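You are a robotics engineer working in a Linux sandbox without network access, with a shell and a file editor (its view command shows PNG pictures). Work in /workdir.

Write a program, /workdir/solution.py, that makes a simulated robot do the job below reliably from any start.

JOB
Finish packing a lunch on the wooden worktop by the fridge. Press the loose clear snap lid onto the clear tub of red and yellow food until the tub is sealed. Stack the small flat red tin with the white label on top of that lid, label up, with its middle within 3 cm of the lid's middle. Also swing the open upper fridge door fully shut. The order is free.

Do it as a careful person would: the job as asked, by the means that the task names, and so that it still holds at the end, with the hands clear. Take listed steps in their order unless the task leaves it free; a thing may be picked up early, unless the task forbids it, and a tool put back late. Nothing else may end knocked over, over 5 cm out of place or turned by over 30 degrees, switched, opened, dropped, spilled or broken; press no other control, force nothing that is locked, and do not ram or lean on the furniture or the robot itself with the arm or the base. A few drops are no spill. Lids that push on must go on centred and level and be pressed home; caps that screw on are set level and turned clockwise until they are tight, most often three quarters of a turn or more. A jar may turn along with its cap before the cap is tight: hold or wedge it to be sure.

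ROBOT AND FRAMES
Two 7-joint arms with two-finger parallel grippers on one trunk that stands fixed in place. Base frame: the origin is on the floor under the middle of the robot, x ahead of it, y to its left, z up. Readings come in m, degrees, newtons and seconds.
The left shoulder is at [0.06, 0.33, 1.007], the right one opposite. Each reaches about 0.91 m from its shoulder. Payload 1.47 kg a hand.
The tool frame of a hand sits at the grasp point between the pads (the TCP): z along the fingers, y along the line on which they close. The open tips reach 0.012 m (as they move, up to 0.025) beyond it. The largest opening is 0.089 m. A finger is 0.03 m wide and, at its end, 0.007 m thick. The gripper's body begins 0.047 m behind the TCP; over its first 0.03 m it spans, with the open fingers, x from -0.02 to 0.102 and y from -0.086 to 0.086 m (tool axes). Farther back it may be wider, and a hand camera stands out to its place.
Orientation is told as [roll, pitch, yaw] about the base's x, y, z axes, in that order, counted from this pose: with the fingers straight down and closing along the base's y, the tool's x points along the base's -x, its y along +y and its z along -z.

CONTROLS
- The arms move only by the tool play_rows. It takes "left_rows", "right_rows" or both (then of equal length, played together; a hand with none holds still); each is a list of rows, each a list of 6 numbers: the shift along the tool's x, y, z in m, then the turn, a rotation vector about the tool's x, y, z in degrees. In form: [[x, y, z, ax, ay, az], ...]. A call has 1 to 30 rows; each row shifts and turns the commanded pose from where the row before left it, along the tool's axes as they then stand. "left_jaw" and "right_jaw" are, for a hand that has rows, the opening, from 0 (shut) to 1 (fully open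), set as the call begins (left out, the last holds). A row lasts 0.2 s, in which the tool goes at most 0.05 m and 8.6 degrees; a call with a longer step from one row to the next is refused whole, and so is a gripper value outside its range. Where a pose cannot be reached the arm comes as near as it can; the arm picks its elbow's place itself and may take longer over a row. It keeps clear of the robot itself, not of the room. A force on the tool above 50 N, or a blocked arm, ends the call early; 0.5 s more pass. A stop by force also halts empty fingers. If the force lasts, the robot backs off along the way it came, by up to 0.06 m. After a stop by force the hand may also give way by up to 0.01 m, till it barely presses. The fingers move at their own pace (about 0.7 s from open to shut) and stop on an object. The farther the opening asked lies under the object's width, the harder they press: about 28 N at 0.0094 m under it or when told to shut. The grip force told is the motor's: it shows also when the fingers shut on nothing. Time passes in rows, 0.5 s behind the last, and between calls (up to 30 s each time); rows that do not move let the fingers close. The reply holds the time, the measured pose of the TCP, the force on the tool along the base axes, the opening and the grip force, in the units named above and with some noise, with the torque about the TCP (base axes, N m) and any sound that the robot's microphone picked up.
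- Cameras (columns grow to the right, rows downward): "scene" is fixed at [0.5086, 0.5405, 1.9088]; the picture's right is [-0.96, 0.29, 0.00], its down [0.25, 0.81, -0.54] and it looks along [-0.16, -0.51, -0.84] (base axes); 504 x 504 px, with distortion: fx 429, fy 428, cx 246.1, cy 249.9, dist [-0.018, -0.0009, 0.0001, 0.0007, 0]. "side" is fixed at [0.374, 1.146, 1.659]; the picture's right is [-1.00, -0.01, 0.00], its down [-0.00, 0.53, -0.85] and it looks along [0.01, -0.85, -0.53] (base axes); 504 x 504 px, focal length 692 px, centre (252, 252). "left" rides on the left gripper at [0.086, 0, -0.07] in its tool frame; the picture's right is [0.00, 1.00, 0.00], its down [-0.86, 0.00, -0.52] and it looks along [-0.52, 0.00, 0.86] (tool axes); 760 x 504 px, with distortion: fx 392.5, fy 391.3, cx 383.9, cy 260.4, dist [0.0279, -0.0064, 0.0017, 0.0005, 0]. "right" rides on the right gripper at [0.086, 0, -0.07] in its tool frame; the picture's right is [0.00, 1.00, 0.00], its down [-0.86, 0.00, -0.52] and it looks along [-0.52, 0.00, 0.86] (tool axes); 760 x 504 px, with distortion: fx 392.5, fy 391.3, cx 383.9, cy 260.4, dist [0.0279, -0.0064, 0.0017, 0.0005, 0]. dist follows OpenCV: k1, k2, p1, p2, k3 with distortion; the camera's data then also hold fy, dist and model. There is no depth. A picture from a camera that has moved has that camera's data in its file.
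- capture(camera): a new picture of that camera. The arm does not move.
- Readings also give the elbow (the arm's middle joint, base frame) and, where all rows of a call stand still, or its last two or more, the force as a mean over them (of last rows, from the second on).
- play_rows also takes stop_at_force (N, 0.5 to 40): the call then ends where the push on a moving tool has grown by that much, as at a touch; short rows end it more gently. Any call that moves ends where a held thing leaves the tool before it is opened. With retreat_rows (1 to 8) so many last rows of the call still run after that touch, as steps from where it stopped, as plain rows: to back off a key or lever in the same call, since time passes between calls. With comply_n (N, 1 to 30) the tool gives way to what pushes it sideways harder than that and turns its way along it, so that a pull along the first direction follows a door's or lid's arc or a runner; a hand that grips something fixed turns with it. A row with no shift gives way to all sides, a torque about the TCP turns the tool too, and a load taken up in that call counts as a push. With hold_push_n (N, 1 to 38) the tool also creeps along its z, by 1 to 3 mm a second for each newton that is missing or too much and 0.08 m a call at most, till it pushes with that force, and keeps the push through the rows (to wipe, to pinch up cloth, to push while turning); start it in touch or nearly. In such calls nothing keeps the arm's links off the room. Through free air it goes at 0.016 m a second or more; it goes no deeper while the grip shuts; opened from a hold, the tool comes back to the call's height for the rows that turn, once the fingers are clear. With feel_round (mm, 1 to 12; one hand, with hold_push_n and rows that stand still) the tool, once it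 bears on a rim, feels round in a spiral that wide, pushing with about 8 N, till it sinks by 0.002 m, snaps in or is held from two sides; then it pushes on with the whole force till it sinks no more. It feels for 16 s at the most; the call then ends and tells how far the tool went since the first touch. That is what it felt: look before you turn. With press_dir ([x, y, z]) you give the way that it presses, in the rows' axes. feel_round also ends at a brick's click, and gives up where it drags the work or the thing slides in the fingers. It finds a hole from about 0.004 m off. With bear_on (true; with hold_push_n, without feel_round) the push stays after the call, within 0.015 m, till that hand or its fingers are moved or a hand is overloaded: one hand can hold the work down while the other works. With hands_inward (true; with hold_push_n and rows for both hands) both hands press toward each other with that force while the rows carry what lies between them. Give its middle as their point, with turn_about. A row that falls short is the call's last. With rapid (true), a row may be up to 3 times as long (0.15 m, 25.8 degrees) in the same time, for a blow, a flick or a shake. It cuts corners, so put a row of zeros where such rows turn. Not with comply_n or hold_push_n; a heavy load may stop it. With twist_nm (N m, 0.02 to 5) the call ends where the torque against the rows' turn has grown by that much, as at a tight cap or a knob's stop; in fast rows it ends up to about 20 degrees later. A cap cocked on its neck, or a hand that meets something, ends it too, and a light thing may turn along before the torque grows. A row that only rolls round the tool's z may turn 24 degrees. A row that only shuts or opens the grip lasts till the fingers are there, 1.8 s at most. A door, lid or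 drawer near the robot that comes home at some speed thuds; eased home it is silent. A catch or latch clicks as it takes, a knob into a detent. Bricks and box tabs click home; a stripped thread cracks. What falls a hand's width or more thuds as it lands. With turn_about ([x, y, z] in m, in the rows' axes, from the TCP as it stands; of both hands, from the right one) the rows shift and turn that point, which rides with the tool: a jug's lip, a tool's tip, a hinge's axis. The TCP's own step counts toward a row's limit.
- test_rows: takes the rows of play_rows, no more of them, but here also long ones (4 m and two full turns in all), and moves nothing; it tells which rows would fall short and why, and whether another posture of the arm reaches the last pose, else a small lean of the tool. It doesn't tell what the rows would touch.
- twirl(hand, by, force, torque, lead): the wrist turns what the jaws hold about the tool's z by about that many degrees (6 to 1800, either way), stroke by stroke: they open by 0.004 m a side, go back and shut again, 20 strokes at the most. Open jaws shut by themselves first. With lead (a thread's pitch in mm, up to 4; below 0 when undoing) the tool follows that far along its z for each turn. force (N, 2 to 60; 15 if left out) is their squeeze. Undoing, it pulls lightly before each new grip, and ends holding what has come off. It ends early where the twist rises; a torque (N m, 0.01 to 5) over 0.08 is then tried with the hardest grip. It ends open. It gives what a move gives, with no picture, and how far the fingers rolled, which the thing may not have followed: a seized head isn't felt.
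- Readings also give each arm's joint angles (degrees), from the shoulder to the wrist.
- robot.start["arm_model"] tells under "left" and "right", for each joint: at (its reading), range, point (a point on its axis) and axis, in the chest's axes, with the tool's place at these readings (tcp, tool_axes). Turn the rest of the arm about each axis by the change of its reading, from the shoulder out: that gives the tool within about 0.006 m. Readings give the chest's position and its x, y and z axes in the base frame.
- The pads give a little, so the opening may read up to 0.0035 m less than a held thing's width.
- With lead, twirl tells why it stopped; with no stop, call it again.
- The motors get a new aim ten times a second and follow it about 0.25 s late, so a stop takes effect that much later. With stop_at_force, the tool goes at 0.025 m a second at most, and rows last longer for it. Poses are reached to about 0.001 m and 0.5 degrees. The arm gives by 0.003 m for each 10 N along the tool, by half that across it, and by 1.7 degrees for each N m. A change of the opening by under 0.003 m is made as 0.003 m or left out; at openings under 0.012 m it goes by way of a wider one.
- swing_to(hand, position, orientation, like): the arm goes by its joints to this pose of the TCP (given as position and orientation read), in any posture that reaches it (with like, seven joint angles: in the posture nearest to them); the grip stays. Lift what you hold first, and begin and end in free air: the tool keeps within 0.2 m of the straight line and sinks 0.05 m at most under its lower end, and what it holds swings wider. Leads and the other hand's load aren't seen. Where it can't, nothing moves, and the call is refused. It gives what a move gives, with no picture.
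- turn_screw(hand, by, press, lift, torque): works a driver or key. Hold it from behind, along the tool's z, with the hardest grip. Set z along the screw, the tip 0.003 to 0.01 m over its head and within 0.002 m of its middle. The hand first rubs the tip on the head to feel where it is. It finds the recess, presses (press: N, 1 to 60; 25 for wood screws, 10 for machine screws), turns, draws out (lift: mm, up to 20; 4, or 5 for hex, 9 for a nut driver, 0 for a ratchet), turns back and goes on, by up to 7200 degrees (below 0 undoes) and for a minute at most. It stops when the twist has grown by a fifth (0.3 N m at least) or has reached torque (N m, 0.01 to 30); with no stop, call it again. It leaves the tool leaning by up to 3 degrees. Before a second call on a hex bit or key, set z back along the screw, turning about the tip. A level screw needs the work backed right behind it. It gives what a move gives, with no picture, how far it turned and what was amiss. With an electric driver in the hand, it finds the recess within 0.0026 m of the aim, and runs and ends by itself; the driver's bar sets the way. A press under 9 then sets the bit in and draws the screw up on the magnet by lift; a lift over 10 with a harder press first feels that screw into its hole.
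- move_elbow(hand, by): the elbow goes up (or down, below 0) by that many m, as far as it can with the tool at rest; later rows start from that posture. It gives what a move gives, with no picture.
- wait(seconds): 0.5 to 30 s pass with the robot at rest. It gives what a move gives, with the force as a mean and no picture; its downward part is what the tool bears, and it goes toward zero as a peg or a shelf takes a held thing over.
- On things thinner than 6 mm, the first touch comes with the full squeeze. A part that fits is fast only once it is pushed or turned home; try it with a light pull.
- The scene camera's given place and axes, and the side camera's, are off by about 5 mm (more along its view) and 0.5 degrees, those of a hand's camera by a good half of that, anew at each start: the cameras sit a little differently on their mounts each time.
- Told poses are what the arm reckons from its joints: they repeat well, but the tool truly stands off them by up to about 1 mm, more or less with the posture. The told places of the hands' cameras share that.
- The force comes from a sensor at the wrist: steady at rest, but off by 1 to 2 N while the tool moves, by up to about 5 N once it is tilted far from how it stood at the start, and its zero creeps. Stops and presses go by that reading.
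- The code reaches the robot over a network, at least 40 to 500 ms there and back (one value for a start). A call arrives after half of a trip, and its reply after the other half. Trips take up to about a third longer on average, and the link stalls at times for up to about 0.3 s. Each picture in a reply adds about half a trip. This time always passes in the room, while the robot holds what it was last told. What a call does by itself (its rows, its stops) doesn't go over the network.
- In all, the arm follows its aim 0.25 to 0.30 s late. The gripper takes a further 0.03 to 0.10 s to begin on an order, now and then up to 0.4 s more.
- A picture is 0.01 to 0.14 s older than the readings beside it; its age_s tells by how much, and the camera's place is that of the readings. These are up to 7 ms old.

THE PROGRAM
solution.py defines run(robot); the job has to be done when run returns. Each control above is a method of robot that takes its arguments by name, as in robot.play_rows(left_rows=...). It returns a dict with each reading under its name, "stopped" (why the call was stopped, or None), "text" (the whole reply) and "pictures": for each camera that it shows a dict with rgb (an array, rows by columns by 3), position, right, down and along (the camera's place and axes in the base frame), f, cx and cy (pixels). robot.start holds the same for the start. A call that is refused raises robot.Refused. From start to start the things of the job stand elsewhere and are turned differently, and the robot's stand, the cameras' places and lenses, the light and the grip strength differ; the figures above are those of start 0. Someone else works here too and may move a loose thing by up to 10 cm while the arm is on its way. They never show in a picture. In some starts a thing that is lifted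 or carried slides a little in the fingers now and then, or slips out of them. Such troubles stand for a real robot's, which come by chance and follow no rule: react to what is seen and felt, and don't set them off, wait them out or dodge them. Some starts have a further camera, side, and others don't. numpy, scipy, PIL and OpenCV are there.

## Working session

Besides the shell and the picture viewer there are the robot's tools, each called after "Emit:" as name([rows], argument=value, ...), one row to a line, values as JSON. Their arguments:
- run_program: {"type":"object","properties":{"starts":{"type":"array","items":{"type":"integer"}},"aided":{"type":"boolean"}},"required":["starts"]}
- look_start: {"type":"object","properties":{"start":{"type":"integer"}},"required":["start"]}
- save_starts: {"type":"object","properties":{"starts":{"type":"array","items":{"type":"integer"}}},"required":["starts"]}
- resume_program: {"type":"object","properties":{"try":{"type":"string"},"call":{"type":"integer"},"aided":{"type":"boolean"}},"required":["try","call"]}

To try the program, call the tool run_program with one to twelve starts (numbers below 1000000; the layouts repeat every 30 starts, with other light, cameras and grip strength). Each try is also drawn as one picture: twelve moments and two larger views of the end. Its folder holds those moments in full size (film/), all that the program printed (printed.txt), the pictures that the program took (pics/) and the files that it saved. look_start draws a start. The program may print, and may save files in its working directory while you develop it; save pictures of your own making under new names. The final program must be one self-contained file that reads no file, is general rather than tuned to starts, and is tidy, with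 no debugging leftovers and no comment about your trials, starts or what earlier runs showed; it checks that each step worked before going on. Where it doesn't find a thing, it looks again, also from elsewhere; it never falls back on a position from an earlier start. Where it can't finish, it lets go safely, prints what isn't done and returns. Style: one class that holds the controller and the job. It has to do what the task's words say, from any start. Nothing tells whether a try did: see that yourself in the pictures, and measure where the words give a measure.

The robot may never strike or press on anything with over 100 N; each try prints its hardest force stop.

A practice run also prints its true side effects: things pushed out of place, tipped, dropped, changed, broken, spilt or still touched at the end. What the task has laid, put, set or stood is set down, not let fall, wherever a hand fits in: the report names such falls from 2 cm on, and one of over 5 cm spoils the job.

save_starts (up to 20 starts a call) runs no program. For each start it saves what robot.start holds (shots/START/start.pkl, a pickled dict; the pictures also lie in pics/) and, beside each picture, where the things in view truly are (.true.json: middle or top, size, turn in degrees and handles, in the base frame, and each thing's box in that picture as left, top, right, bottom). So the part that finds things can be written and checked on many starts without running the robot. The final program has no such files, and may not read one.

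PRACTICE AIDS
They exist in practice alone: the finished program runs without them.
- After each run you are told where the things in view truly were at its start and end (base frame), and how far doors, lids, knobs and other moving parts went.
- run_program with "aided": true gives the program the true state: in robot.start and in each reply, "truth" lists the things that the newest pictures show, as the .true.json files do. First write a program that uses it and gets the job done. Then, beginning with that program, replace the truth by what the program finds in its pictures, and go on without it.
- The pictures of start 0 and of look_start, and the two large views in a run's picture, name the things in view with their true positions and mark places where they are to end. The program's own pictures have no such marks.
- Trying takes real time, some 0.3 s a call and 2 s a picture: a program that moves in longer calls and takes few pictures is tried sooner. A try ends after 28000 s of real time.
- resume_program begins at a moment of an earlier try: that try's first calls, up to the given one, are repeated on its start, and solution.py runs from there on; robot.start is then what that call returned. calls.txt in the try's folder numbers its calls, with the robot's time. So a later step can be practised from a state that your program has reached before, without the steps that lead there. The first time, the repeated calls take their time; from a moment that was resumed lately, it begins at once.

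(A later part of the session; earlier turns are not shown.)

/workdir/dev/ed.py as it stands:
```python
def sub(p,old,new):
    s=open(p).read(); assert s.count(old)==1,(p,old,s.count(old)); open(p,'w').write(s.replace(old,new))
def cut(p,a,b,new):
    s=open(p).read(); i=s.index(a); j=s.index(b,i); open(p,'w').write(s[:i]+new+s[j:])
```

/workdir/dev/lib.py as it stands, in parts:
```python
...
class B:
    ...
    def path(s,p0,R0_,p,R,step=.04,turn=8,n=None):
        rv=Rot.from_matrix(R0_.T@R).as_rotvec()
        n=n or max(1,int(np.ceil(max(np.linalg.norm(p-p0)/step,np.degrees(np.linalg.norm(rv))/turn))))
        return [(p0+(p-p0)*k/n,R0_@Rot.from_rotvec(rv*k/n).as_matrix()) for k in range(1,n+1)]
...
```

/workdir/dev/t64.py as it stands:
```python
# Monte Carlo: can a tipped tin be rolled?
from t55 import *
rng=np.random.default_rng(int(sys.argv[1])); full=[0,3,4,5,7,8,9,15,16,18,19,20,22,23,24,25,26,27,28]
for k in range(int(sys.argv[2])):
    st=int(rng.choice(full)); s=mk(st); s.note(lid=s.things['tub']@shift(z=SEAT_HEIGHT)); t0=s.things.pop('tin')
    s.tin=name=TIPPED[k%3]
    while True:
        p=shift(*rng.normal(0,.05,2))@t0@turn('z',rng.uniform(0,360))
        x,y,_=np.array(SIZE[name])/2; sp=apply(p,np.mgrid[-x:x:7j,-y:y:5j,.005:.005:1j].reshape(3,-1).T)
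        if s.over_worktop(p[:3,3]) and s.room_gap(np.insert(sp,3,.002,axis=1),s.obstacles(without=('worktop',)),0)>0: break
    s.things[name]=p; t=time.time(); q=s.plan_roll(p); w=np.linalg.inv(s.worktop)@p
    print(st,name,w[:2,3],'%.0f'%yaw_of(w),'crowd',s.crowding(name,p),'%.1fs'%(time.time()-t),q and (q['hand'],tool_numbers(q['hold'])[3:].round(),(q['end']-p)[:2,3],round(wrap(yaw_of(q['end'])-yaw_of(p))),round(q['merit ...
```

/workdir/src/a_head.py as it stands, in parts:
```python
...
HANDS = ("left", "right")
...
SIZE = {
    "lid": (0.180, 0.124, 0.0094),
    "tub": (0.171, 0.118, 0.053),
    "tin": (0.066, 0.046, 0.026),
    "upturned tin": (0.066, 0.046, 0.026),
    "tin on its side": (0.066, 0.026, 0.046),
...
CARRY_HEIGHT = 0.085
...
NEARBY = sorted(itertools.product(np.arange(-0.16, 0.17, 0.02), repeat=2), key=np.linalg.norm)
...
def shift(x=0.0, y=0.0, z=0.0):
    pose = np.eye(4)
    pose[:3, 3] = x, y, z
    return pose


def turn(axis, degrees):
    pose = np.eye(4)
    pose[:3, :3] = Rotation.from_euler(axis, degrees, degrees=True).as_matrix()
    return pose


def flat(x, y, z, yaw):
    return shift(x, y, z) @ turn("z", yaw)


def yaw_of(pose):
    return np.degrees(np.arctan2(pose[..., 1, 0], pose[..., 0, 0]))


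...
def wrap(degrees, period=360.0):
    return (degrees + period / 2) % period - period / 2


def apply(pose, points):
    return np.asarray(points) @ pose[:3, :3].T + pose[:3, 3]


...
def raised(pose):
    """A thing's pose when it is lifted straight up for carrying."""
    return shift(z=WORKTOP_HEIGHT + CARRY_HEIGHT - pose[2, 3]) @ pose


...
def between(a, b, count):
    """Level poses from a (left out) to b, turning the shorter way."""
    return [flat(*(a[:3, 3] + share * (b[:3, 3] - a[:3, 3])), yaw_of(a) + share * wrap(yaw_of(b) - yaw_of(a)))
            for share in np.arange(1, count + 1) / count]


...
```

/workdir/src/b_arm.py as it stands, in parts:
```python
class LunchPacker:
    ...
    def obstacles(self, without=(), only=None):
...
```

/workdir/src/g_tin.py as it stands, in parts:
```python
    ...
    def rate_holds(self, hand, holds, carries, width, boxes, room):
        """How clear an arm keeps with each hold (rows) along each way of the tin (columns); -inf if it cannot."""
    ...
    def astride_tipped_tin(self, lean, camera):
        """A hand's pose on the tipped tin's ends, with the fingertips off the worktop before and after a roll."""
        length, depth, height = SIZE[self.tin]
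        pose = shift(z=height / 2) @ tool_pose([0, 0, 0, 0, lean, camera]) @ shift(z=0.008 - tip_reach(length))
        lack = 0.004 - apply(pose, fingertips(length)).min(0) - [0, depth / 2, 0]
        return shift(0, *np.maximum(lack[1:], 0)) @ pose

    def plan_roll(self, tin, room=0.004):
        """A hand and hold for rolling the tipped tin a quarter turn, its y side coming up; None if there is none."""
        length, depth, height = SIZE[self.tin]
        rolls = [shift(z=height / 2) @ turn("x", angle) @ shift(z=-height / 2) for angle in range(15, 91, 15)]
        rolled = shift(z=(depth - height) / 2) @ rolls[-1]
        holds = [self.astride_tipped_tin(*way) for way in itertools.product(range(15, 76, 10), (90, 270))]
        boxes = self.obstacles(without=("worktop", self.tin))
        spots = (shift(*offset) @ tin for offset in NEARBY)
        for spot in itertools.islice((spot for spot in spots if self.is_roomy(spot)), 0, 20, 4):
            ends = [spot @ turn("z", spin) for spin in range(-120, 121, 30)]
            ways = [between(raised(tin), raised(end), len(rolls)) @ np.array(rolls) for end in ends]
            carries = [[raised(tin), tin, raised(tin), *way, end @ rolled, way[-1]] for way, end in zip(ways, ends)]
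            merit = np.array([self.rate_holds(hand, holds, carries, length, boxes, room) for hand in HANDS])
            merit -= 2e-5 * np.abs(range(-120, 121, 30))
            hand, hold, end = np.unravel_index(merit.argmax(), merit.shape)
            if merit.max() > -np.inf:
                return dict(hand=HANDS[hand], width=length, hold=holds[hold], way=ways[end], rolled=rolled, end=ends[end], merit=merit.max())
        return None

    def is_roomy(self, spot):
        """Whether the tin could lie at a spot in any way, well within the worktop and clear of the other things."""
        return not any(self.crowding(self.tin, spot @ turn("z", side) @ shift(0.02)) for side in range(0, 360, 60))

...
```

```bash
cd /workdir && python - <<'E'
import sys; sys.path.insert(0,'dev')
from ed import *
cut('src/g_tin.py','    def plan_roll(self','    def is_roomy','''    def plan_roll(self, tin, room=0.004):
        """A hand, hold and way for rolling the tipped tin well past its balance, its y side coming up; or None."""
        length, depth, height = SIZE[self.tin]
        boxes, spins = self.obstacles(without=("worktop", self.tin)), np.arange(-175, 176, 25)
        holds = [self.astride_tipped_tin(*way) for way in itertools.product(range(0, 61, 12), (90, 270))]
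        spots = itertools.islice(filter(self.is_roomy, (shift(*offset) @ tin for offset in NEARBY)), 0, 20, 4)
        angles = [angle for angle in (90, 75, 60) if angle > np.degrees(np.arctan2(depth, height)) + 12]
        starts = [tin, tin @ turn("z", 180)] if self.tin == "upturned tin" else [tin]
        for spot, angle, start in itertools.product(spots, angles, starts):
            rolls = [shift(z=height / 2) @ turn("x", part) @ shift(z=-height / 2) for part in np.linspace(0, angle, 7)]
            ends = [flat(*spot[:3, 3], yaw_of(start) + spin) for spin in spins]
            ways = [[raised(start), *between(raised(start), raised(end), 6)] @ np.array(rolls) for end in ends]
            down = shift(z=-CARRY_HEIGHT - apply(rolls[-1], [0, -depth / 2, 0])[2])
            carries = [[way[0], start, *way, down @ way[-1], way[-1]] for way in ways]
            for hand in HANDS:
                merit = self.rate_holds(hand, holds, carries, length, boxes, room) - 2e-5 * np.abs(spins)
                hold, spin = np.unravel_index(merit.argmax(), merit.shape)
                if merit.max() > -np.inf:
                    return dict(hand=hand, width=length, hold=holds[hold], start=start, way=ways[spin], angle=angle, merit=merit.max())
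        return None

''')
sub('dev/t64.py',"(q['end']-p)[:2,3],round(wrap(yaw_of(q['end'])-yaw_of(p))),round(q['merit']*1000,1))","(q['way'][-1]-p)[:2,3],round(wrap(yaw_of(q['way'][-1])-yaw_of(q['start']))),q['angle'],'%.1f'%(q['merit']*1000))")
E
python dev/t64.py 0 45
```

```text
26 upturned tin [-0.073 -0.171] -152 crowd 0 4.4s ('left', array([ -0.,  24., -90.]), array([-0.01 , -0.032]), -125, 90, '-3.6')
22 tin on its side [-0.1   -0.185] -171 crowd 0 0.7s ('left', array([-0., 12., 90.]), array([0.017, 0.014]), 75, 75, '10.5')
28 tin on its end [-0.133 -0.28 ] 101 crowd 0 1.6s ('left', array([ 0., 48., 90.]), array([-0.039, -0.007]), 0, 90, '12.0')
23 upturned tin [-0.152 -0.217] 56 crowd 0 0.3s ('left', array([-0., 60., 90.]), array([-0.006, -0.011]), 50, 90, '11.0')
15 tin on its side [-0.04  -0.322] 54 crowd 17 0.3s ('left', array([-0., 36., 90.]), array([-0.024,  0.023]), 125, 90, '6.9')
0 tin on its end [-0.101 -0.212] 24 crowd 0 0.7s ('left', array([ -0.,  36., -90.]), array([0.016, 0.027]), -100, 75, '5.6')
25 upturned tin [-0.163 -0.138] 151 crowd 0 0.3s ('left', array([-0., 36., 90.]), array([0.048, 0.01 ]), 125, 90, '9.5')
28 tin on its side [-0.076 -0.258] 67 crowd 0 0.3s ('left', array([ -0.,  60., -90.]), array([ 0.003, -0.023]), 75, 90, '9.7')
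26 tin on its end [-0.101 -0.234] 162 crowd 0 1.2s ('left', array([-0., -0., 90.]), array([0.028, 0.006]), 75, 60, '10.5')
18 upturned tin [-0.095 -0.23 ] 5 crowd 0 3.5s ('left', array([-0., -0., 90.]), array([ 0.01 , -0.033]), 75, 75, '10.5')
7 tin on its side [-0.01  -0.226] -5 crowd 0 6.7s None
9 tin on its end [-0.101 -0.208] -18 crowd 0 0.3s ('left', array([-0., 12., 90.]), array([0.024, 0.022]), -75, 90, '-2.8')
0 upturned tin [-0.078 -0.218] 111 crowd 0 1.2s ('left', array([  0.,  48., -90.]), array([-0.016,  0.012]), -175, 75, '8.5')
3 tin on its side [ 0.024 -0.127] -106 crowd 2 6.8s None
19 tin on its end [-0.018 -0.112] 125 crowd 0 0.3s ('left', array([ -0.,  60., -90.]), array([-0.012,  0.011]), -150, 90, '9.0')
4 upturned tin [-0.021 -0.266] 89 crowd 14 1.3s ('left', array([-0., 36., 90.]), array([-0.03 , -0.012]), 175, 75, '8.1')
15 tin on its side [-0.1   -0.241] 85 crowd 0 0.3s ('left', array([ -0.,  60., -90.]), array([ 0.   , -0.023]), 50, 90, '11.0')
19 tin on its end [0.015 0.056] -60 crowd 0 0.3s ('left', array([-0., 24., 90.]), array([ 0.021, -0.005]), -125, 90, '-6.3')
4 upturned tin [-0.124 -0.261] -6 crowd 0 0.4s ('left', array([ -0.,  24., -90.]), array([0.011, 0.006]), -100, 90, '1.9')
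23 tin on its side [-0.102 -0.226] -0 crowd 0 0.7s ('left', array([ -0.,  36., -90.]), array([0.018, 0.013]), -100, 75, '4.2')
16 tin on its end [-0.012 -0.281] 127 crowd 0 6.6s None
19 upturned tin [-0.02  -0.113] -91 crowd 0 8.9s None
27 tin on its side [-0.073 -0.229] 13 crowd 0 1.2s ('left', array([ -0.,  36., -90.]), array([0.018, 0.008]), -125, 60, '3.7')
23 tin on its end [-0.157 -0.294] -153 crowd 0 6.5s None
20 upturned tin [-0.002 -0.29 ] 165 crowd 1 3.5s None
3 tin on its side [-0.031 -0.173] 178 crowd 0 0.7s ('left', array([-0., 12., 90.]), array([0.013, 0.018]), 100, 75, '3.9')
24 tin on its end [-0.071 -0.231] -33 crowd 0 0.3s ('left', array([-0., 36., 90.]), array([0.02 , 0.026]), -50, 90, '11.0')
8 upturned tin [-0.205 -0.224] 97 crowd 16 0.3s ('left', array([-0., 60., 90.]), array([0.037, 0.027]), 25, 90, '11.5')
18 tin on its side [-0.139 -0.218] -68 crowd 0 0.4s ('left', array([ -0.,  12., -90.]), array([0.017, 0.015]), -25, 90, '7.5')
25 tin on its end [-0.197 -0.286] -152 crowd 9 0.3s ('left', array([ -0.,  -0., -90.]), array([0.028, 0.058]), 50, 90, '11.0')
27 upturned tin [-0.046 -0.224] -156 crowd 0 7.0s None
4 tin on its side [-0.057 -0.259] -151 crowd 0 6.8s None
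4 tin on its end [-0.083 -0.268] -110 crowd 0 1.2s ('left', array([-0., -0., 90.]), array([0.026, 0.012]), 0, 60, '12.0')
0 upturned tin [-0.19  -0.236] 46 crowd 6 1.2s ('left', array([-0., 36., 90.]), array([0.027, 0.03 ]), 125, 75, '1.7')
18 tin on its side [-0.205 -0.263] -104 crowd 15 1.3s ('left', array([-0., 12., 90.]), array([0.057, 0.05 ]), 0, 60, '10.0')
15 tin on its end [-0.002 -0.316] 5 crowd 5 3.9s ('left', array([-0., 24., 90.]), array([-0.068,  0.086]), -75, 60, '9.0')
22 upturned tin [-0.003 -0.243] 37 crowd 1 1.2s ('left', array([-0., 36., 90.]), array([-0.01 , -0.028]), 150, 75, '2.7')
9 tin on its side [-0.108 -0.24 ] -2 crowd 0 0.9s ('left', array([ -0.,  36., -90.]), array([0.012, 0.019]), -75, 75, '4.7')
19 tin on its end [0.023 0.047] 41 crowd 0 7.0s None
28 upturned tin [-0.06  -0.226] 15 crowd 0 8.8s ('left', array([-0., -0., 90.]), array([-0.011, -0.031]), 75, 75, '-0.7')
24 tin on its side [-0.065 -0.231] 68 crowd 0 0.3s ('left', array([ -0.,  60., -90.]), array([ 0.003, -0.023]), 75, 90, '9.5')
5 tin on its end [ 0.028 -0.123] -90 crowd 0 1.2s ('left', array([-0., 24., 90.]), array([0.027, 0.01 ]), -25, 60, '7.6')
19 upturned tin [0.042 0.026] -31 crowd 0 9.2s None
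24 tin on its side [-0.139 -0.237] 22 crowd 0 0.3s ('left', array([-0., 36., 90.]), array([-0.005, -0.022]), 100, 90, '10.0')
3 tin on its end [-0.01  -0.128] 156 crowd 0 0.3s ('left', array([-0., 36., 90.]), array([0.005, 0.033]), 150, 90, '9.0')
```

```bash
cd /workdir; ls; cmp solution.py dev/final_v2.py && echo same; wc -l solution.py src/*.py; diff -r src src_v2 | wc -l; ls runs | tail -5
```

```text
__pycache__
build.sh
dev
pics
runs
shots
solution.py
src
src_ctx3
src_ctx6
src_ctx7
src_ctx8
src_ctx9
src_v2
start0
v
same
  1471 solution.py
   216 src/a_head.py
   302 src/b_arm.py
    72 src/c_cam.py
   195 src/d_see.py
   196 src/e_look.py
   355 src/f_lid.py
   175 src/g_tin.py
  2982 total
83
068_start1019
068_start1020
068_start1021
068_start1022
068_start1023
```

```bash
cd /workdir; cat src/a_head.py src/b_arm.py
```

```text
"""Seal the food tub, stack the tin on it and shut the upper fridge door.

The lid is wider than the jaws, so both hands squeeze it between their
fingertips and lay it on the tub; one fingertip then rubs it into its seat
and presses it home.
Lengths are in metres and angles in degrees; poses are 4 x 4 matrices.
"""
import itertools

import cv2
import numpy as np
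from scipy.ndimage import map_coordinates
from scipy.optimize import least_squares
from scipy.spatial.transform import Rotation

HANDS = ("left", "right")
SIDE = {"left": 1, "right": -1}
UP = np.array([0.0, 0.0, 1.0])
DOWN = np.diag([1.0, -1.0, -1.0])
CAMERA_MOUNT = np.array([0.086, 0.0, -0.07])
OPENING = 0.089
COLUMN_SPHERES, FINGER_SPHERES = 6, 14    # the first and the last of those that cover an arm
ELBOW_UP = np.array([0.0, 10.0, 0.0, 90.0, 0.0, 80.0, 0.0])
TUCKED = (-33, 0, 95, 0, 118)             # the five middle joints, with the hand close to the shoulder
# The joint angles at which a route may turn a corner; beyond them, the robot may choose another posture.
CORNER_RANGE = (-150, -42, -45, 25, -70, 20, -160), (150, 80, 45, 150, 70, 140, 160)

# Length, width and height of the things.
SIZE = {
    "lid": (0.180, 0.124, 0.0094),
    "tub": (0.171, 0.118, 0.053),
    "tin": (0.066, 0.046, 0.026),
    "upturned tin": (0.066, 0.046, 0.026),
    "tin on its side": (0.066, 0.026, 0.046),
    "tin on its end": (0.046, 0.026, 0.066),
    "roll": (0.160, 0.050, 0.045),
    "caddy": (0.128, 0.128, 0.074),
}
TIPPED = ("upturned tin", "tin on its side", "tin on its end")

# What the cameras look for: half length and half width of an outline, its
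# corner radius, its level above the thing's foot, and the mix of log red,
# green and blue that is greater inside it than around it.
WARM, PALE, GREEN, BLUE, WOOD = (1, 0, -1), (-1, 0, 1), (-1, 1, 0), (0, 0, 1), (1.5, 0, -1)
OUTLINE = {
    "worktop": (0.2063, 0.3232, 0.03, -0.0007, WOOD),
    "lid": (0.0899, 0.0620, 0.03, 0.008, PALE),
    "tub": (0.0807, 0.0554, 0.025, 0.030, WARM),      # the food's surface
    "tin": (0.0293, 0.0206, 0.005, 0.025, BLUE),      # the label
    "roll": (0.080, 0.026, 0.008, 0.024, GREEN),
    "caddy": (0.064, 0.064, 0.025, 0.072, WARM),      # its lid
}
# Seeking an outline: the grid's cell, the mix of colours and the least score that counts.
SEARCH = {
    "worktop": (0.006, WOOD, 0.15),
    "lid": (0.003, (-0.8, 0, 1), 0.25),
    "tub": (0.003, WARM, 0.3),
    "tin": (0.001, BLUE, 0.2),
    "roll": (0.003, GREEN, 0.5),
    "caddy": (0.003, WARM, 0.25),
}
LEAST_SCORE = {name: score for name, (_, _, score) in SEARCH.items()}
# Sets of views over the worktop: the spot looked at, the camera's side and its slant.
SURVEY_VIEWS = [
    [(-0.035, -0.01, 180, 22), (-0.035, -0.01, 270, 16), (-0.035, -0.01, 0, 4)],
    [(-0.05, 0.15, 180, 12), (-0.05, 0.12, 0, 0), (-0.05, -0.15, 150, 20), (-0.05, -0.12, 60, 10)],
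]

# The furniture's spans in the worktop's frame: origin in the middle of its
# top, x from the front edge toward the hob, y away from the fridge.
WORKTOP_HEIGHT = 0.9
WORKTOP = ((-0.207, 0.207), (-0.324, 0.324), (-0.9, 0.0))
FURNITURE = [
    ((-0.41, 0.4), (-1.07, -0.394), (-0.9, 1.0)),      # fridge
    ((0.20, 0.7), (-0.4, 0.6), (-0.9, 0.14)),          # hob and grill
    ((-1.7, -0.955), (-0.59, 1.2), (-0.9, 0.02)),      # counter behind the robot
    ((-1.7, -1.055), (-0.59, 1.2), (0.0, 1.3)),        # what stands on it and hangs over it
]
HINGE = (-0.387, -1.0025)
AJAR = 16                 # up to this angle, the door is not told from a shut one by sight
DOOR_VIEWS = [(55, 0.75, 55), (62, 0.85, 42)]     # the camera's side, distance and slant
# The door in its own frame: x from the hinge to the free edge, y outward.
DOOR_WIDTH, DOOR_FACE, DOOR_BOTTOM = 0.582, 0.02, -0.212
DOOR = [
    ((0.0, DOOR_WIDTH), (-0.05, DOOR_FACE), (DOOR_BOTTOM, 0.95)),
    ((0.03, 0.55), (-0.16, -0.05), (DOOR_BOTTOM, 0.95)),     # shelves
    ((0.528, 0.558), (DOOR_FACE, 0.088), (-0.15, 0.2)),      # handle
]

# Holding the lid: the left hand is a fork with two contacts, the right one is shut.
LID_JAWS = {"left": 0.045, "right": 0.0}
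LID_WAYS = {  # the wrist's lean along and across the squeeze, and the camera's side
    "left": list(itertools.product(((0, 0), (6, 0)), (0, 180))),
    "right": list(itertools.product(itertools.product((-3, -11, -19), (-35, -22, -10, 0, 10, 22, 35)), (90, 270))),
}
SEAT_HEIGHT = 0.0488      # of the lid's lower edge, lying loose on the tub
CARRY_HEIGHT = 0.085
SQUEEZE, PRESS = 11.0, 47.0
GIVE = 0.0004             # of an arm, per newton
TWIST_GIVE = 2.0          # of a wrist, per newton metre
NEARBY = sorted(itertools.product(np.arange(-0.16, 0.17, 0.02), repeat=2), key=np.linalg.norm)
TIN_PLAY = 0.012          # how much wider than the tin the jaws open


def shift(x=0.0, y=0.0, z=0.0):
    pose = np.eye(4)
    pose[:3, 3] = x, y, z
    return pose


def turn(axis, degrees):
    pose = np.eye(4)
    pose[:3, :3] = Rotation.from_euler(axis, degrees, degrees=True).as_matrix()
    return pose


def flat(x, y, z, yaw):
    return shift(x, y, z) @ turn("z", yaw)


def yaw_of(pose):
    return np.degrees(np.arctan2(pose[..., 1, 0], pose[..., 0, 0]))


def heading(degrees):
    return np.array([np.cos(np.radians(degrees)), np.sin(np.radians(degrees))])


def wrap(degrees, period=360.0):
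    return (degrees + period / 2) % period - period / 2


def apply(pose, points):
    return np.asarray(points) @ pose[:3, :3].T + pose[:3, 3]


def tool_pose(numbers):
    """Poses from (x, y, z, the wrist's lean toward x and y, the camera's side)."""
    numbers = np.asarray(numbers, float)
    rows = numbers.reshape(-1, 6)
    lean = Rotation.from_rotvec(np.c_[-rows[:, 4], rows[:, 3], 0 * rows[:, 3]], degrees=True)
    roll = Rotation.from_rotvec(np.outer(rows[:, 5], UP), degrees=True)
    poses = np.tile(np.eye(4), (len(rows), 1, 1))
    poses[:, :3, :3] = (lean * roll).as_matrix() @ DOWN
    poses[:, :3, 3] = rows[:, :3]
    return poses.reshape(numbers.shape[:-1] + (4, 4))


def tool_numbers(pose):
    """The inverse of tool_pose, for one pose."""
    wrist = -pose[:3, 2]
    side = np.hypot(*wrist[:2])
    lean = wrist[:2] / max(side, 1e-9) * np.degrees(np.arctan2(side, wrist[2]))
    upright = np.linalg.inv(tool_pose([0, 0, 0, *lean, 0]) @ turn("x", 180)) @ pose
    return np.r_[pose[:3, 3], lean, yaw_of(upright)]


def step_between(a, b):
    """The row (shift and rotation vector in a's axes) that leads from a to b."""
    change = np.linalg.inv(a) @ b
    return np.r_[change[:3, 3], Rotation.from_matrix(change[:3, :3]).as_rotvec(degrees=True)]


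def stepped(pose, row):
    change = shift(*row[:3])
    change[:3, :3] = Rotation.from_rotvec(row[3:], degrees=True).as_matrix()
    return pose @ change


def block(frame, spans):
    """A box as (pose of its middle, half sizes) from its spans in a frame."""
    spans = np.array(spans, float)
    return frame @ shift(*spans.mean(1)), np.ptp(spans, axis=1) / 2


def tip_reach(opening):
    """How far the fingertips stand beyond the TCP."""
    return float(np.interp(opening, [0, 0.03, 0.0535, 0.07, 0.08, 0.089],
                           [0.0246, 0.0246, 0.0225, 0.0192, 0.016, 0.012]))


def fingertips(opening):
    """Points that fill the fingers' ends, in the tool's frame."""
    tip, half = tip_reach(opening), opening / 2 + 0.007
    return np.mgrid[-0.015:0.015:21j, -half:half:5j, tip - 0.012:tip:9j].reshape(3, -1).T


def raised(pose):
    """A thing's pose when it is lifted straight up for carrying."""
    return shift(z=WORKTOP_HEIGHT + CARRY_HEIGHT - pose[2, 3]) @ pose


def is_level(pose):
    return pose[2, 2] > 0.99


def is_high(pose):
    """Whether a thing's pose is on or over the tub rather than on the worktop."""
    return pose[2, 3] > WORKTOP_HEIGHT + SEAT_HEIGHT / 2


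def best_of(pairs):
    """Of pairs of something and its score, the one that scores highest."""
    return max(pairs, key=lambda pair: pair[1])


def between(a, b, count):
    """Level poses from a (left out) to b, turning the shorter way."""
    return [flat(*(a[:3, 3] + share * (b[:3, 3] - a[:3, 3])), yaw_of(a) + share * wrap(yaw_of(b) - yaw_of(a)))
            for share in np.arange(1, count + 1) / count]


class Setback(Exception):
    """A step went wrong; it can be tried again after a fresh look."""


class LunchPacker:
    def __init__(self, robot):
        self.robot = robot
        self.state = dict(robot.start)
        self.heard = ""
        self.random = np.random.default_rng(0)
        self.arms = {hand: self.arm_model(hand) for hand in HANDS}
        self.mount = {camera: np.zeros(6) for camera in HANDS + ("scene",)}
        self.worktop = None
        self.door_angle = None
        self.things = {}
        self.tin = "tin"          # its name among the things, which tells how it lies
        self.doubted = {}
        self.surveyed = False
        self.lid_handled = False

    # ------------------------------------------------------------ the arms

    def arm_model(self, hand):
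        """Joint axes at the start, and spheres that cover each link."""
        told = self.state["arm_model"][hand]
        chest = shift(*self.state["chest position"])
        chest[:3, :3] = np.array(self.state["chest axes"]).T
        point = apply(chest, told["point"])
        axis = np.array(told["axis"]) @ chest[:3, :3].T
        axis /= np.linalg.norm(axis, axis=1, keepdims=True)
        tool = shift(*told["tcp"])
        tool[:3, :3] = np.array(told["tool_axes"]).T
        tool = chest @ tool
        fore = axis[4] * np.sign(axis[4] @ (point[4] - point[3]))
        upper = point[2] - point[1]
        out = SIDE[hand] * axis     # the arms are mirror images
        capsules = [  # link, both ends, radius, number of spheres
            (0, point[0] - 0.25 * UP, point[0], 0.068, 4),
            (1, point[1] + 0.04 * out[1], point[1] - 0.07 * out[1], 0.075, 2),
            (2, point[1] + 0.25 * upper - 0.04 * out[1], point[1] + 0.5 * upper, 0.062, 2),
            (3, point[1] + 0.7 * upper, (point[2] + point[3]) / 2 - 0.01 * out[3], 0.064, 2),
            (4, point[3] + 0.07 * out[3], point[4] - 0.25 * fore + 0.06 * out[3], 0.052, 3),
            (5, point[4] - 0.25 * fore, point[4] - 0.16 * fore, 0.052, 2),
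            (5, point[4] - 0.1 * fore + 0.03 * out[5], point[4] + 0.065 * out[5], 0.048, 3),
            (6, point[4], apply(tool, [0, 0, -0.247]), 0.052, 2),
            (7, apply(tool, [0, 0, -0.2]), apply(tool, [0, 0, -0.12]), 0.044, 3),
        ]
        spheres = [(link, *centre, radius + 0.012) for link, a, b, radius, count in capsules
                   for centre in np.linspace(a, b, count)]
        for *centre, radius in [(0, 0.025, -0.085, 0.033), (0, -0.025, -0.085, 0.033),
                                (0.086, 0, -0.078, 0.025), (0.055, 0, -0.11, 0.018),
                                (-0.05, 0.022, -0.115, 0.027), (-0.05, -0.022, -0.115, 0.027)]:
            spheres.append((7, *apply(tool, centre), radius + 0.005))
        spheres = np.array(spheres)
        return dict(at=np.array(told["at"], float), limits=np.array(told["range"], float),
                    point=point, axis=axis, tool=tool, link=spheres[:, 0].astype(int),
                    centre=spheres[:, 1:4], radius=spheres[:, 4])

    def links(self, hand, joints):
        """How each link has moved since the start: N x 8 poses for N postures."""
        arm = self.arms[hand]
        angles = np.radians(joints - arm["at"])
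        own = np.tile(np.eye(4), angles.shape + (1, 1))
        spin = Rotation.from_rotvec((angles[..., None] * arm["axis"]).reshape(-1, 3))
        own[..., :3, :3] = spin.as_matrix().reshape(angles.shape + (3, 3))
        own[..., :3, 3] = arm["point"] - np.einsum("njab,jb->nja", own[..., :3, :3], arm["point"])
        moved = [np.broadcast_to(np.eye(4), (len(joints), 4, 4))]
        for joint in range(7):
            moved.append(moved[-1] @ own[:, joint])
        return np.stack(moved, 1)

    def follow(self, hand, joints, paths):
        """Postures along N x K poses, and which of the N paths the arm can follow."""
        arm = self.arms[hand]
        joints = np.broadcast_to(joints, (len(paths), 7))
        low, high = arm["limits"].T
        postures, able = [], np.ones(len(paths), bool)
        for goal in paths.transpose(1, 0, 2, 3):
            for _ in range(4):
                moved = self.links(hand, joints)
                tool = moved[:, 7] @ arm["tool"]
                spin = Rotation.from_matrix(goal[:, :3, :3] @ tool[:, :3, :3].transpose(0, 2, 1))
                error = np.c_[goal[:, :3, 3] - tool[:, :3, 3], 0.3 * spin.as_rotvec()]
                axis = np.einsum("njab,jb->nja", moved[:, :7, :3, :3], arm["axis"])
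                point = np.einsum("njab,jb->nja", moved[:, :7, :3, :3], arm["point"]) + moved[:, :7, :3, 3]
                lever = np.concatenate([np.cross(axis, tool[:, None, :3, 3] - point), 0.3 * axis], 2)
                change = np.degrees(lever @ np.linalg.solve(
                    lever.transpose(0, 2, 1) @ lever + 1e-4 * np.eye(6), error[..., None]))[..., 0]
                change /= np.maximum(1, np.abs(change).max(1, keepdims=True) / 20)
                joints = np.clip(joints + change, low, high)
            able &= np.linalg.norm(error, axis=1) < 0.002
            able &= np.minimum(joints - low, high - joints).min(1) > 3
            able &= np.linalg.norm(point[:, 4] - point[:, 1], axis=1) < 0.632
            postures.append(joints)
        return np.stack(postures, 1), able

    def postures(self, hand, paths):
        """As follow, but beginning in the elbow-up posture at each path's first pose."""
        arm = self.arms[hand]
        first = paths[:, 0]
        joints = np.tile(ELBOW_UP, (len(paths), 1))
        start = (self.links(hand, joints)[:, 7] @ arm["tool"])[:, :2, 3] - arm["point"][0, :2]
        end = (first @ shift(z=-0.3))[:, :2, 3] - arm["point"][0, :2]
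        swing = np.degrees(np.arctan2(end[:, 1], end[:, 0]) - np.arctan2(start[:, 1], start[:, 0]))
        joints[:, 0] += wrap(swing) * np.sign(arm["axis"][0, 2])
        tool = self.links(hand, joints)[:, 7] @ arm["tool"]
        lead = tool_pose([np.r_[tool_numbers(goal)[:5], tool_numbers(now)[5]] for goal, now in zip(first, tool)])
        joints = self.follow(hand, joints, np.repeat(lead[:, None], 3, 1))[0][:, -1]
        roll = yaw_of(np.linalg.inv(lead) @ first) * np.sign(arm["axis"][6] @ arm["tool"][:3, 2])
        joints[:, 6] = wrap(joints[:, 6] + roll)
        return self.follow(hand, joints, paths)

    def body(self, hand, postures, opening):
        """Spheres (x, y, z, radius) that cover the arm, its fingers last."""
        arm = self.arms[hand]
        moved = self.links(hand, postures.reshape(-1, 7))
        half, tip = opening / 2, tip_reach(opening)
        fingers = np.array([(x, side * (half + out), z, radius) for side in (-1, 1) for x, out, z, radius in [
            (0, 0.014, tip - 0.072, 0.026), (0, 0.008, tip - 0.043, 0.019),
            (-0.008, 0.004, tip - 0.022, 0.01), (0.008, 0.004, tip - 0.022, 0.01),
            (-0.01, 0.003, tip - 0.005, 0.007), (0, 0.003, tip - 0.005, 0.007),
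            (0.01, 0.003, tip - 0.005, 0.007)]])
        link = np.r_[arm["link"], [7] * len(fingers)]
        centre = np.r_[arm["centre"], apply(arm["tool"], fingers[:, :3])]
        moved = moved[:, link]
        centre = np.einsum("nsab,sb->nsa", moved[..., :3, :3], centre) + moved[..., :3, 3]
        radius = np.broadcast_to(np.r_[arm["radius"], fingers[:, 3]], centre.shape[:2])
        return np.dstack([centre, radius]).reshape(postures.shape[:-1] + (-1, 4))

    def body_now(self, hand):
        return self.body(hand, self.joints(hand), self.state[hand + "_opening"])

    def door_frame(self, angle):
        """The door's frame; its y axis points out of the outer face."""
        return self.worktop @ flat(*HINGE, 0, 90 + angle)

    def obstacles(self, without=(), only=None):
        boxes = [("furniture", block(self.worktop, spans)) for spans in FURNITURE]
        boxes.append(("worktop", block(self.worktop, WORKTOP)))
        if self.door_angle is not None:
            boxes += [("door", block(self.door_frame(self.door_angle), spans)) for spans in DOOR]
        boxes += [(name, (pose @ shift(z=SIZE[name][2] / 2), np.array(SIZE[name]) / 2))
                  for name, pose in self.things.items()]
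        return [box for name, box in boxes if name not in without and only in (None, name)]

    @staticmethod
    def room_gap(body, boxes, first=COLUMN_SPHERES):
        """The least distance between the boxes and a body's spheres, by default from its upper arm on."""
        body = body[..., first:, :]
        gap = np.full(body.shape[:-1], np.inf)
        for pose, half in boxes:
            out = np.abs((body[..., :3] - pose[:3, 3]) @ pose[:3, :3]) - half
            gap = np.minimum(gap, np.linalg.norm(np.maximum(out, 0), axis=-1) + np.minimum(out.max(-1), 0))
        return (gap - body[..., 3]).min(-1)

    @staticmethod
    def body_gap(a, b):
        """The least distance between two bodies."""
        square = ((a[..., :, None, :3] ** 2).sum(-1) + (b[..., None, :, :3] ** 2).sum(-1)
                  - 2 * a[..., :3] @ np.swapaxes(b[..., :3], -1, -2))
        return (np.sqrt(np.maximum(square, 0)) - a[..., :, None, 3] - b[..., None, :, 3]).min((-1, -2))

    def own_gap(self, hand, body):
        """The least distance from a hand to its own arm's column and upper arm."""
        link = self.arms[hand]["link"]
        return self.body_gap(body[..., :np.sum(link <= 2), :], body[..., np.sum(link <= 5):, :])

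    # -------------------------------------------------------------- moving

    def pose(self, hand):
        pose = shift(*self.state[hand + "_position"])
        spin = Rotation.from_euler("xyz", self.state[hand + "_orientation"], degrees=True)
        pose[:3, :3] = spin.as_matrix() @ np.diag([-1.0, 1.0, -1.0])
        return pose

    def joints(self, hand):
        return np.array(self.state[hand + "_joint angles"], float)

    def force(self, hand):
        return np.array(self.state[hand + "_contact_force"], float)

    def call(self, control, **arguments):
        """Runs a control, keeps its readings and tells why it stopped, if it did."""
        reply = getattr(self.robot, control)(**arguments)
        self.state.update(reply)
        self.heard += str(reply.get("heard") or "")
        return reply["stopped"]

    def move(self, paths, stride=0.04, jaws=None, rest=1, **options):
        """Takes each hand through its list of poses, the hands keeping step."""
        last = {hand: self.pose(hand) for hand in paths}
        rows = {hand: [] for hand in paths}
        for goals in zip(*paths.values()):
            steps = [step_between(last[hand], goal) for hand, goal in zip(paths, goals)]
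            count = max(max(np.linalg.norm(step[:3]) / stride, np.linalg.norm(step[3:]) / 8) for step in steps)
            count = max(1, int(np.ceil(count)))
            for hand, step in zip(paths, steps):
                way = [stepped(last[hand], step * k / count) for k in range(count + 1)]
                rows[hand] += [step_between(a, b).tolist() for a, b in zip(way, way[1:])]
                last[hand] = way[-1]
        for hand in paths:
            rows[hand] += [[0.0] * 6] * rest
        options.update({hand + "_jaw": float(opening / OPENING) for hand, opening in (jaws or {}).items()})
        for first in range(0, len(rows[hand]), 30):
            stopped = self.call("play_rows", **options,
                                **{hand + "_rows": rows[hand][first:first + 30] for hand in paths})
            if stopped:
                return stopped
        return None

    def set_jaw(self, hand, opening):
        if abs(self.state[hand + "_opening"] - opening) > 0.002:
            self.move({hand: [self.pose(hand)]}, jaws={hand: opening}, rest=4)

    def feel_way(self, paths):
        """Moves slowly and stops at a touch; tells why it stopped, if it did."""
        return self.move(paths, stride=0.005, stop_at_force=5)

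    def lower(self, hand, free, further):
        """Lowers a hand through free air and then on until it touches; tells whether it did."""
        if free:
            self.move({hand: [shift(z=-free) @ self.pose(hand)]}, stride=0.015)
        return bool(self.move({hand: [shift(z=-further) @ self.pose(hand)]}, stride=0.004, stop_at_force=3))

    def find_route(self, hand, goal):
        """Postures that lead to the posture `goal`, clear of the room and the other arm; or None.

        Two corners are varied at random, about the best so far and about the tucked-in arm.
        What the arm is close to at either end of the way, it may pass closely near that end alone.
        """
        other, boxes = self.body_now(HANDS[hand == "left"]), self.obstacles()
        opening = self.state[hand + "_opening"]

        def gaps(body):
            return np.stack([self.room_gap(body, [box]) for box in boxes]
                            + [self.body_gap(body, other) + 0.015, self.own_gap(hand, body) + 0.02], -1)

        best, best_merit, clear = np.linspace(self.joints(hand), goal, 4), -np.inf, False
        ends = self.body(hand, best[[0, -1]], opening)
        tucked = np.c_[best[[0, -1], 0] + best[[0, -1], 2], [TUCKED] * 2, best[1:3, 6]]
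        for spread in (0, 10, 25, 25, 10, 40, 25, 10, 5):
            corners = np.repeat(best[None], 100 if spread else 1, 0)
            if spread:
                corners[70:, 1:3] = tucked
                noise = self.random.normal(0, spread, (100, 2, 7)) * [1, 1, 0.3, 1, 0.5, 1, 1]
                corners[:, 1:3] = np.clip(corners[:, 1:3] + noise, *CORNER_RANGE)
            ways = np.linspace(corners[:, :-1], corners[:, 1:], 14, axis=2).reshape(len(corners), -1, 7)
            body = self.body(hand, ways, opening)
            away = np.linalg.norm(body[:, :, None, :, :3] - ends[..., :3], axis=-1).max(-1, keepdims=True)
            gap, wanted = gaps(body), np.minimum((gaps(ends) - 0.002 + 0.08 * away).min(2), 0.03)
            lack = np.maximum(wanted - gap, 0).max((1, 2))
            length = np.linalg.norm(np.diff(corners, axis=1), axis=2).sum(1)
            merit = np.minimum(gap.min(2), 0.03).mean(1) - lack - 3e-5 * length
            k = merit.argmax()
            if merit[k] > best_merit:
                best, best_merit, clear = corners[k], merit[k], np.all(gap[k] >= np.minimum(wanted[k], 0.003))
                if lack[k] == 0:
                    break
        return None if not clear else best[1:] if spread else [goal]

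    def swing(self, hand, joints):
        """Goes to a posture nearby; tells why the arm stopped, if it did."""
        pose = self.links(hand, joints[None])[0, 7] @ self.arms[hand]["tool"]
        spin = Rotation.from_matrix(pose[:3, :3] @ np.diag([-1.0, 1.0, -1.0]))
        return self.call("swing_to", hand=hand, position=pose[:3, 3].tolist(), like=joints.tolist(),
                         orientation=spin.as_euler("xyz", degrees=True).tolist())

    def take_route(self, hand, route):
        """Goes along straight lines in joint space, in moderate pieces; tells whether the arm kept to them."""
        way = [self.joints(hand)]
        for corner in route:
            pieces = int(np.abs((corner - way[-1]) * [1, 1, 1, 1, 1, 1, 0.5]).max() // 50) + 1
            way.extend(np.linspace(way[-1], corner, pieces + 1)[1:])
        for before, joints in zip(way, way[1:]):
            if np.abs(self.body(hand, before, 0) - self.body(hand, self.joints(hand), 0)).max() > 0.025:
                return False
            try:
                stopped = self.swing(hand, joints)
            except self.robot.Refused:
                return False
            if stopped:
                self.swing(hand, before)
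                raise Setback(f"the {hand} arm met something on its way")
        return True

    def travel(self, hand, *goals):
        """Goes through free air to the first of the poses that can be reached; tells whether it did."""
        postures, able = self.postures(hand, np.array(goals)[:, None])
        for goal in postures[able, 0]:
            body = self.body(hand, goal, self.state[hand + "_opening"])
            if self.room_gap(body, self.obstacles()) < 0 or self.own_gap(hand, body) < -0.015:
                continue
            for _ in range(3):
                route = self.find_route(hand, goal)
                if route is None:
                    break
                if self.take_route(hand, route):
                    return True
        return False

    def park(self, *hands):
        """Takes hands to places before their shoulders, out of each other's way."""
        for hand in hands:
            x, y, _ = self.arms[hand]["point"][1]
            self.travel(hand, *[tool_pose([x + ahead, y + aside * SIDE[hand], 1.17, 0, 0, side])
                                for ahead, aside in ((0.3, 0), (0.3, 0.1), (0.25, -0.1)) for side in (90, 270)])
```

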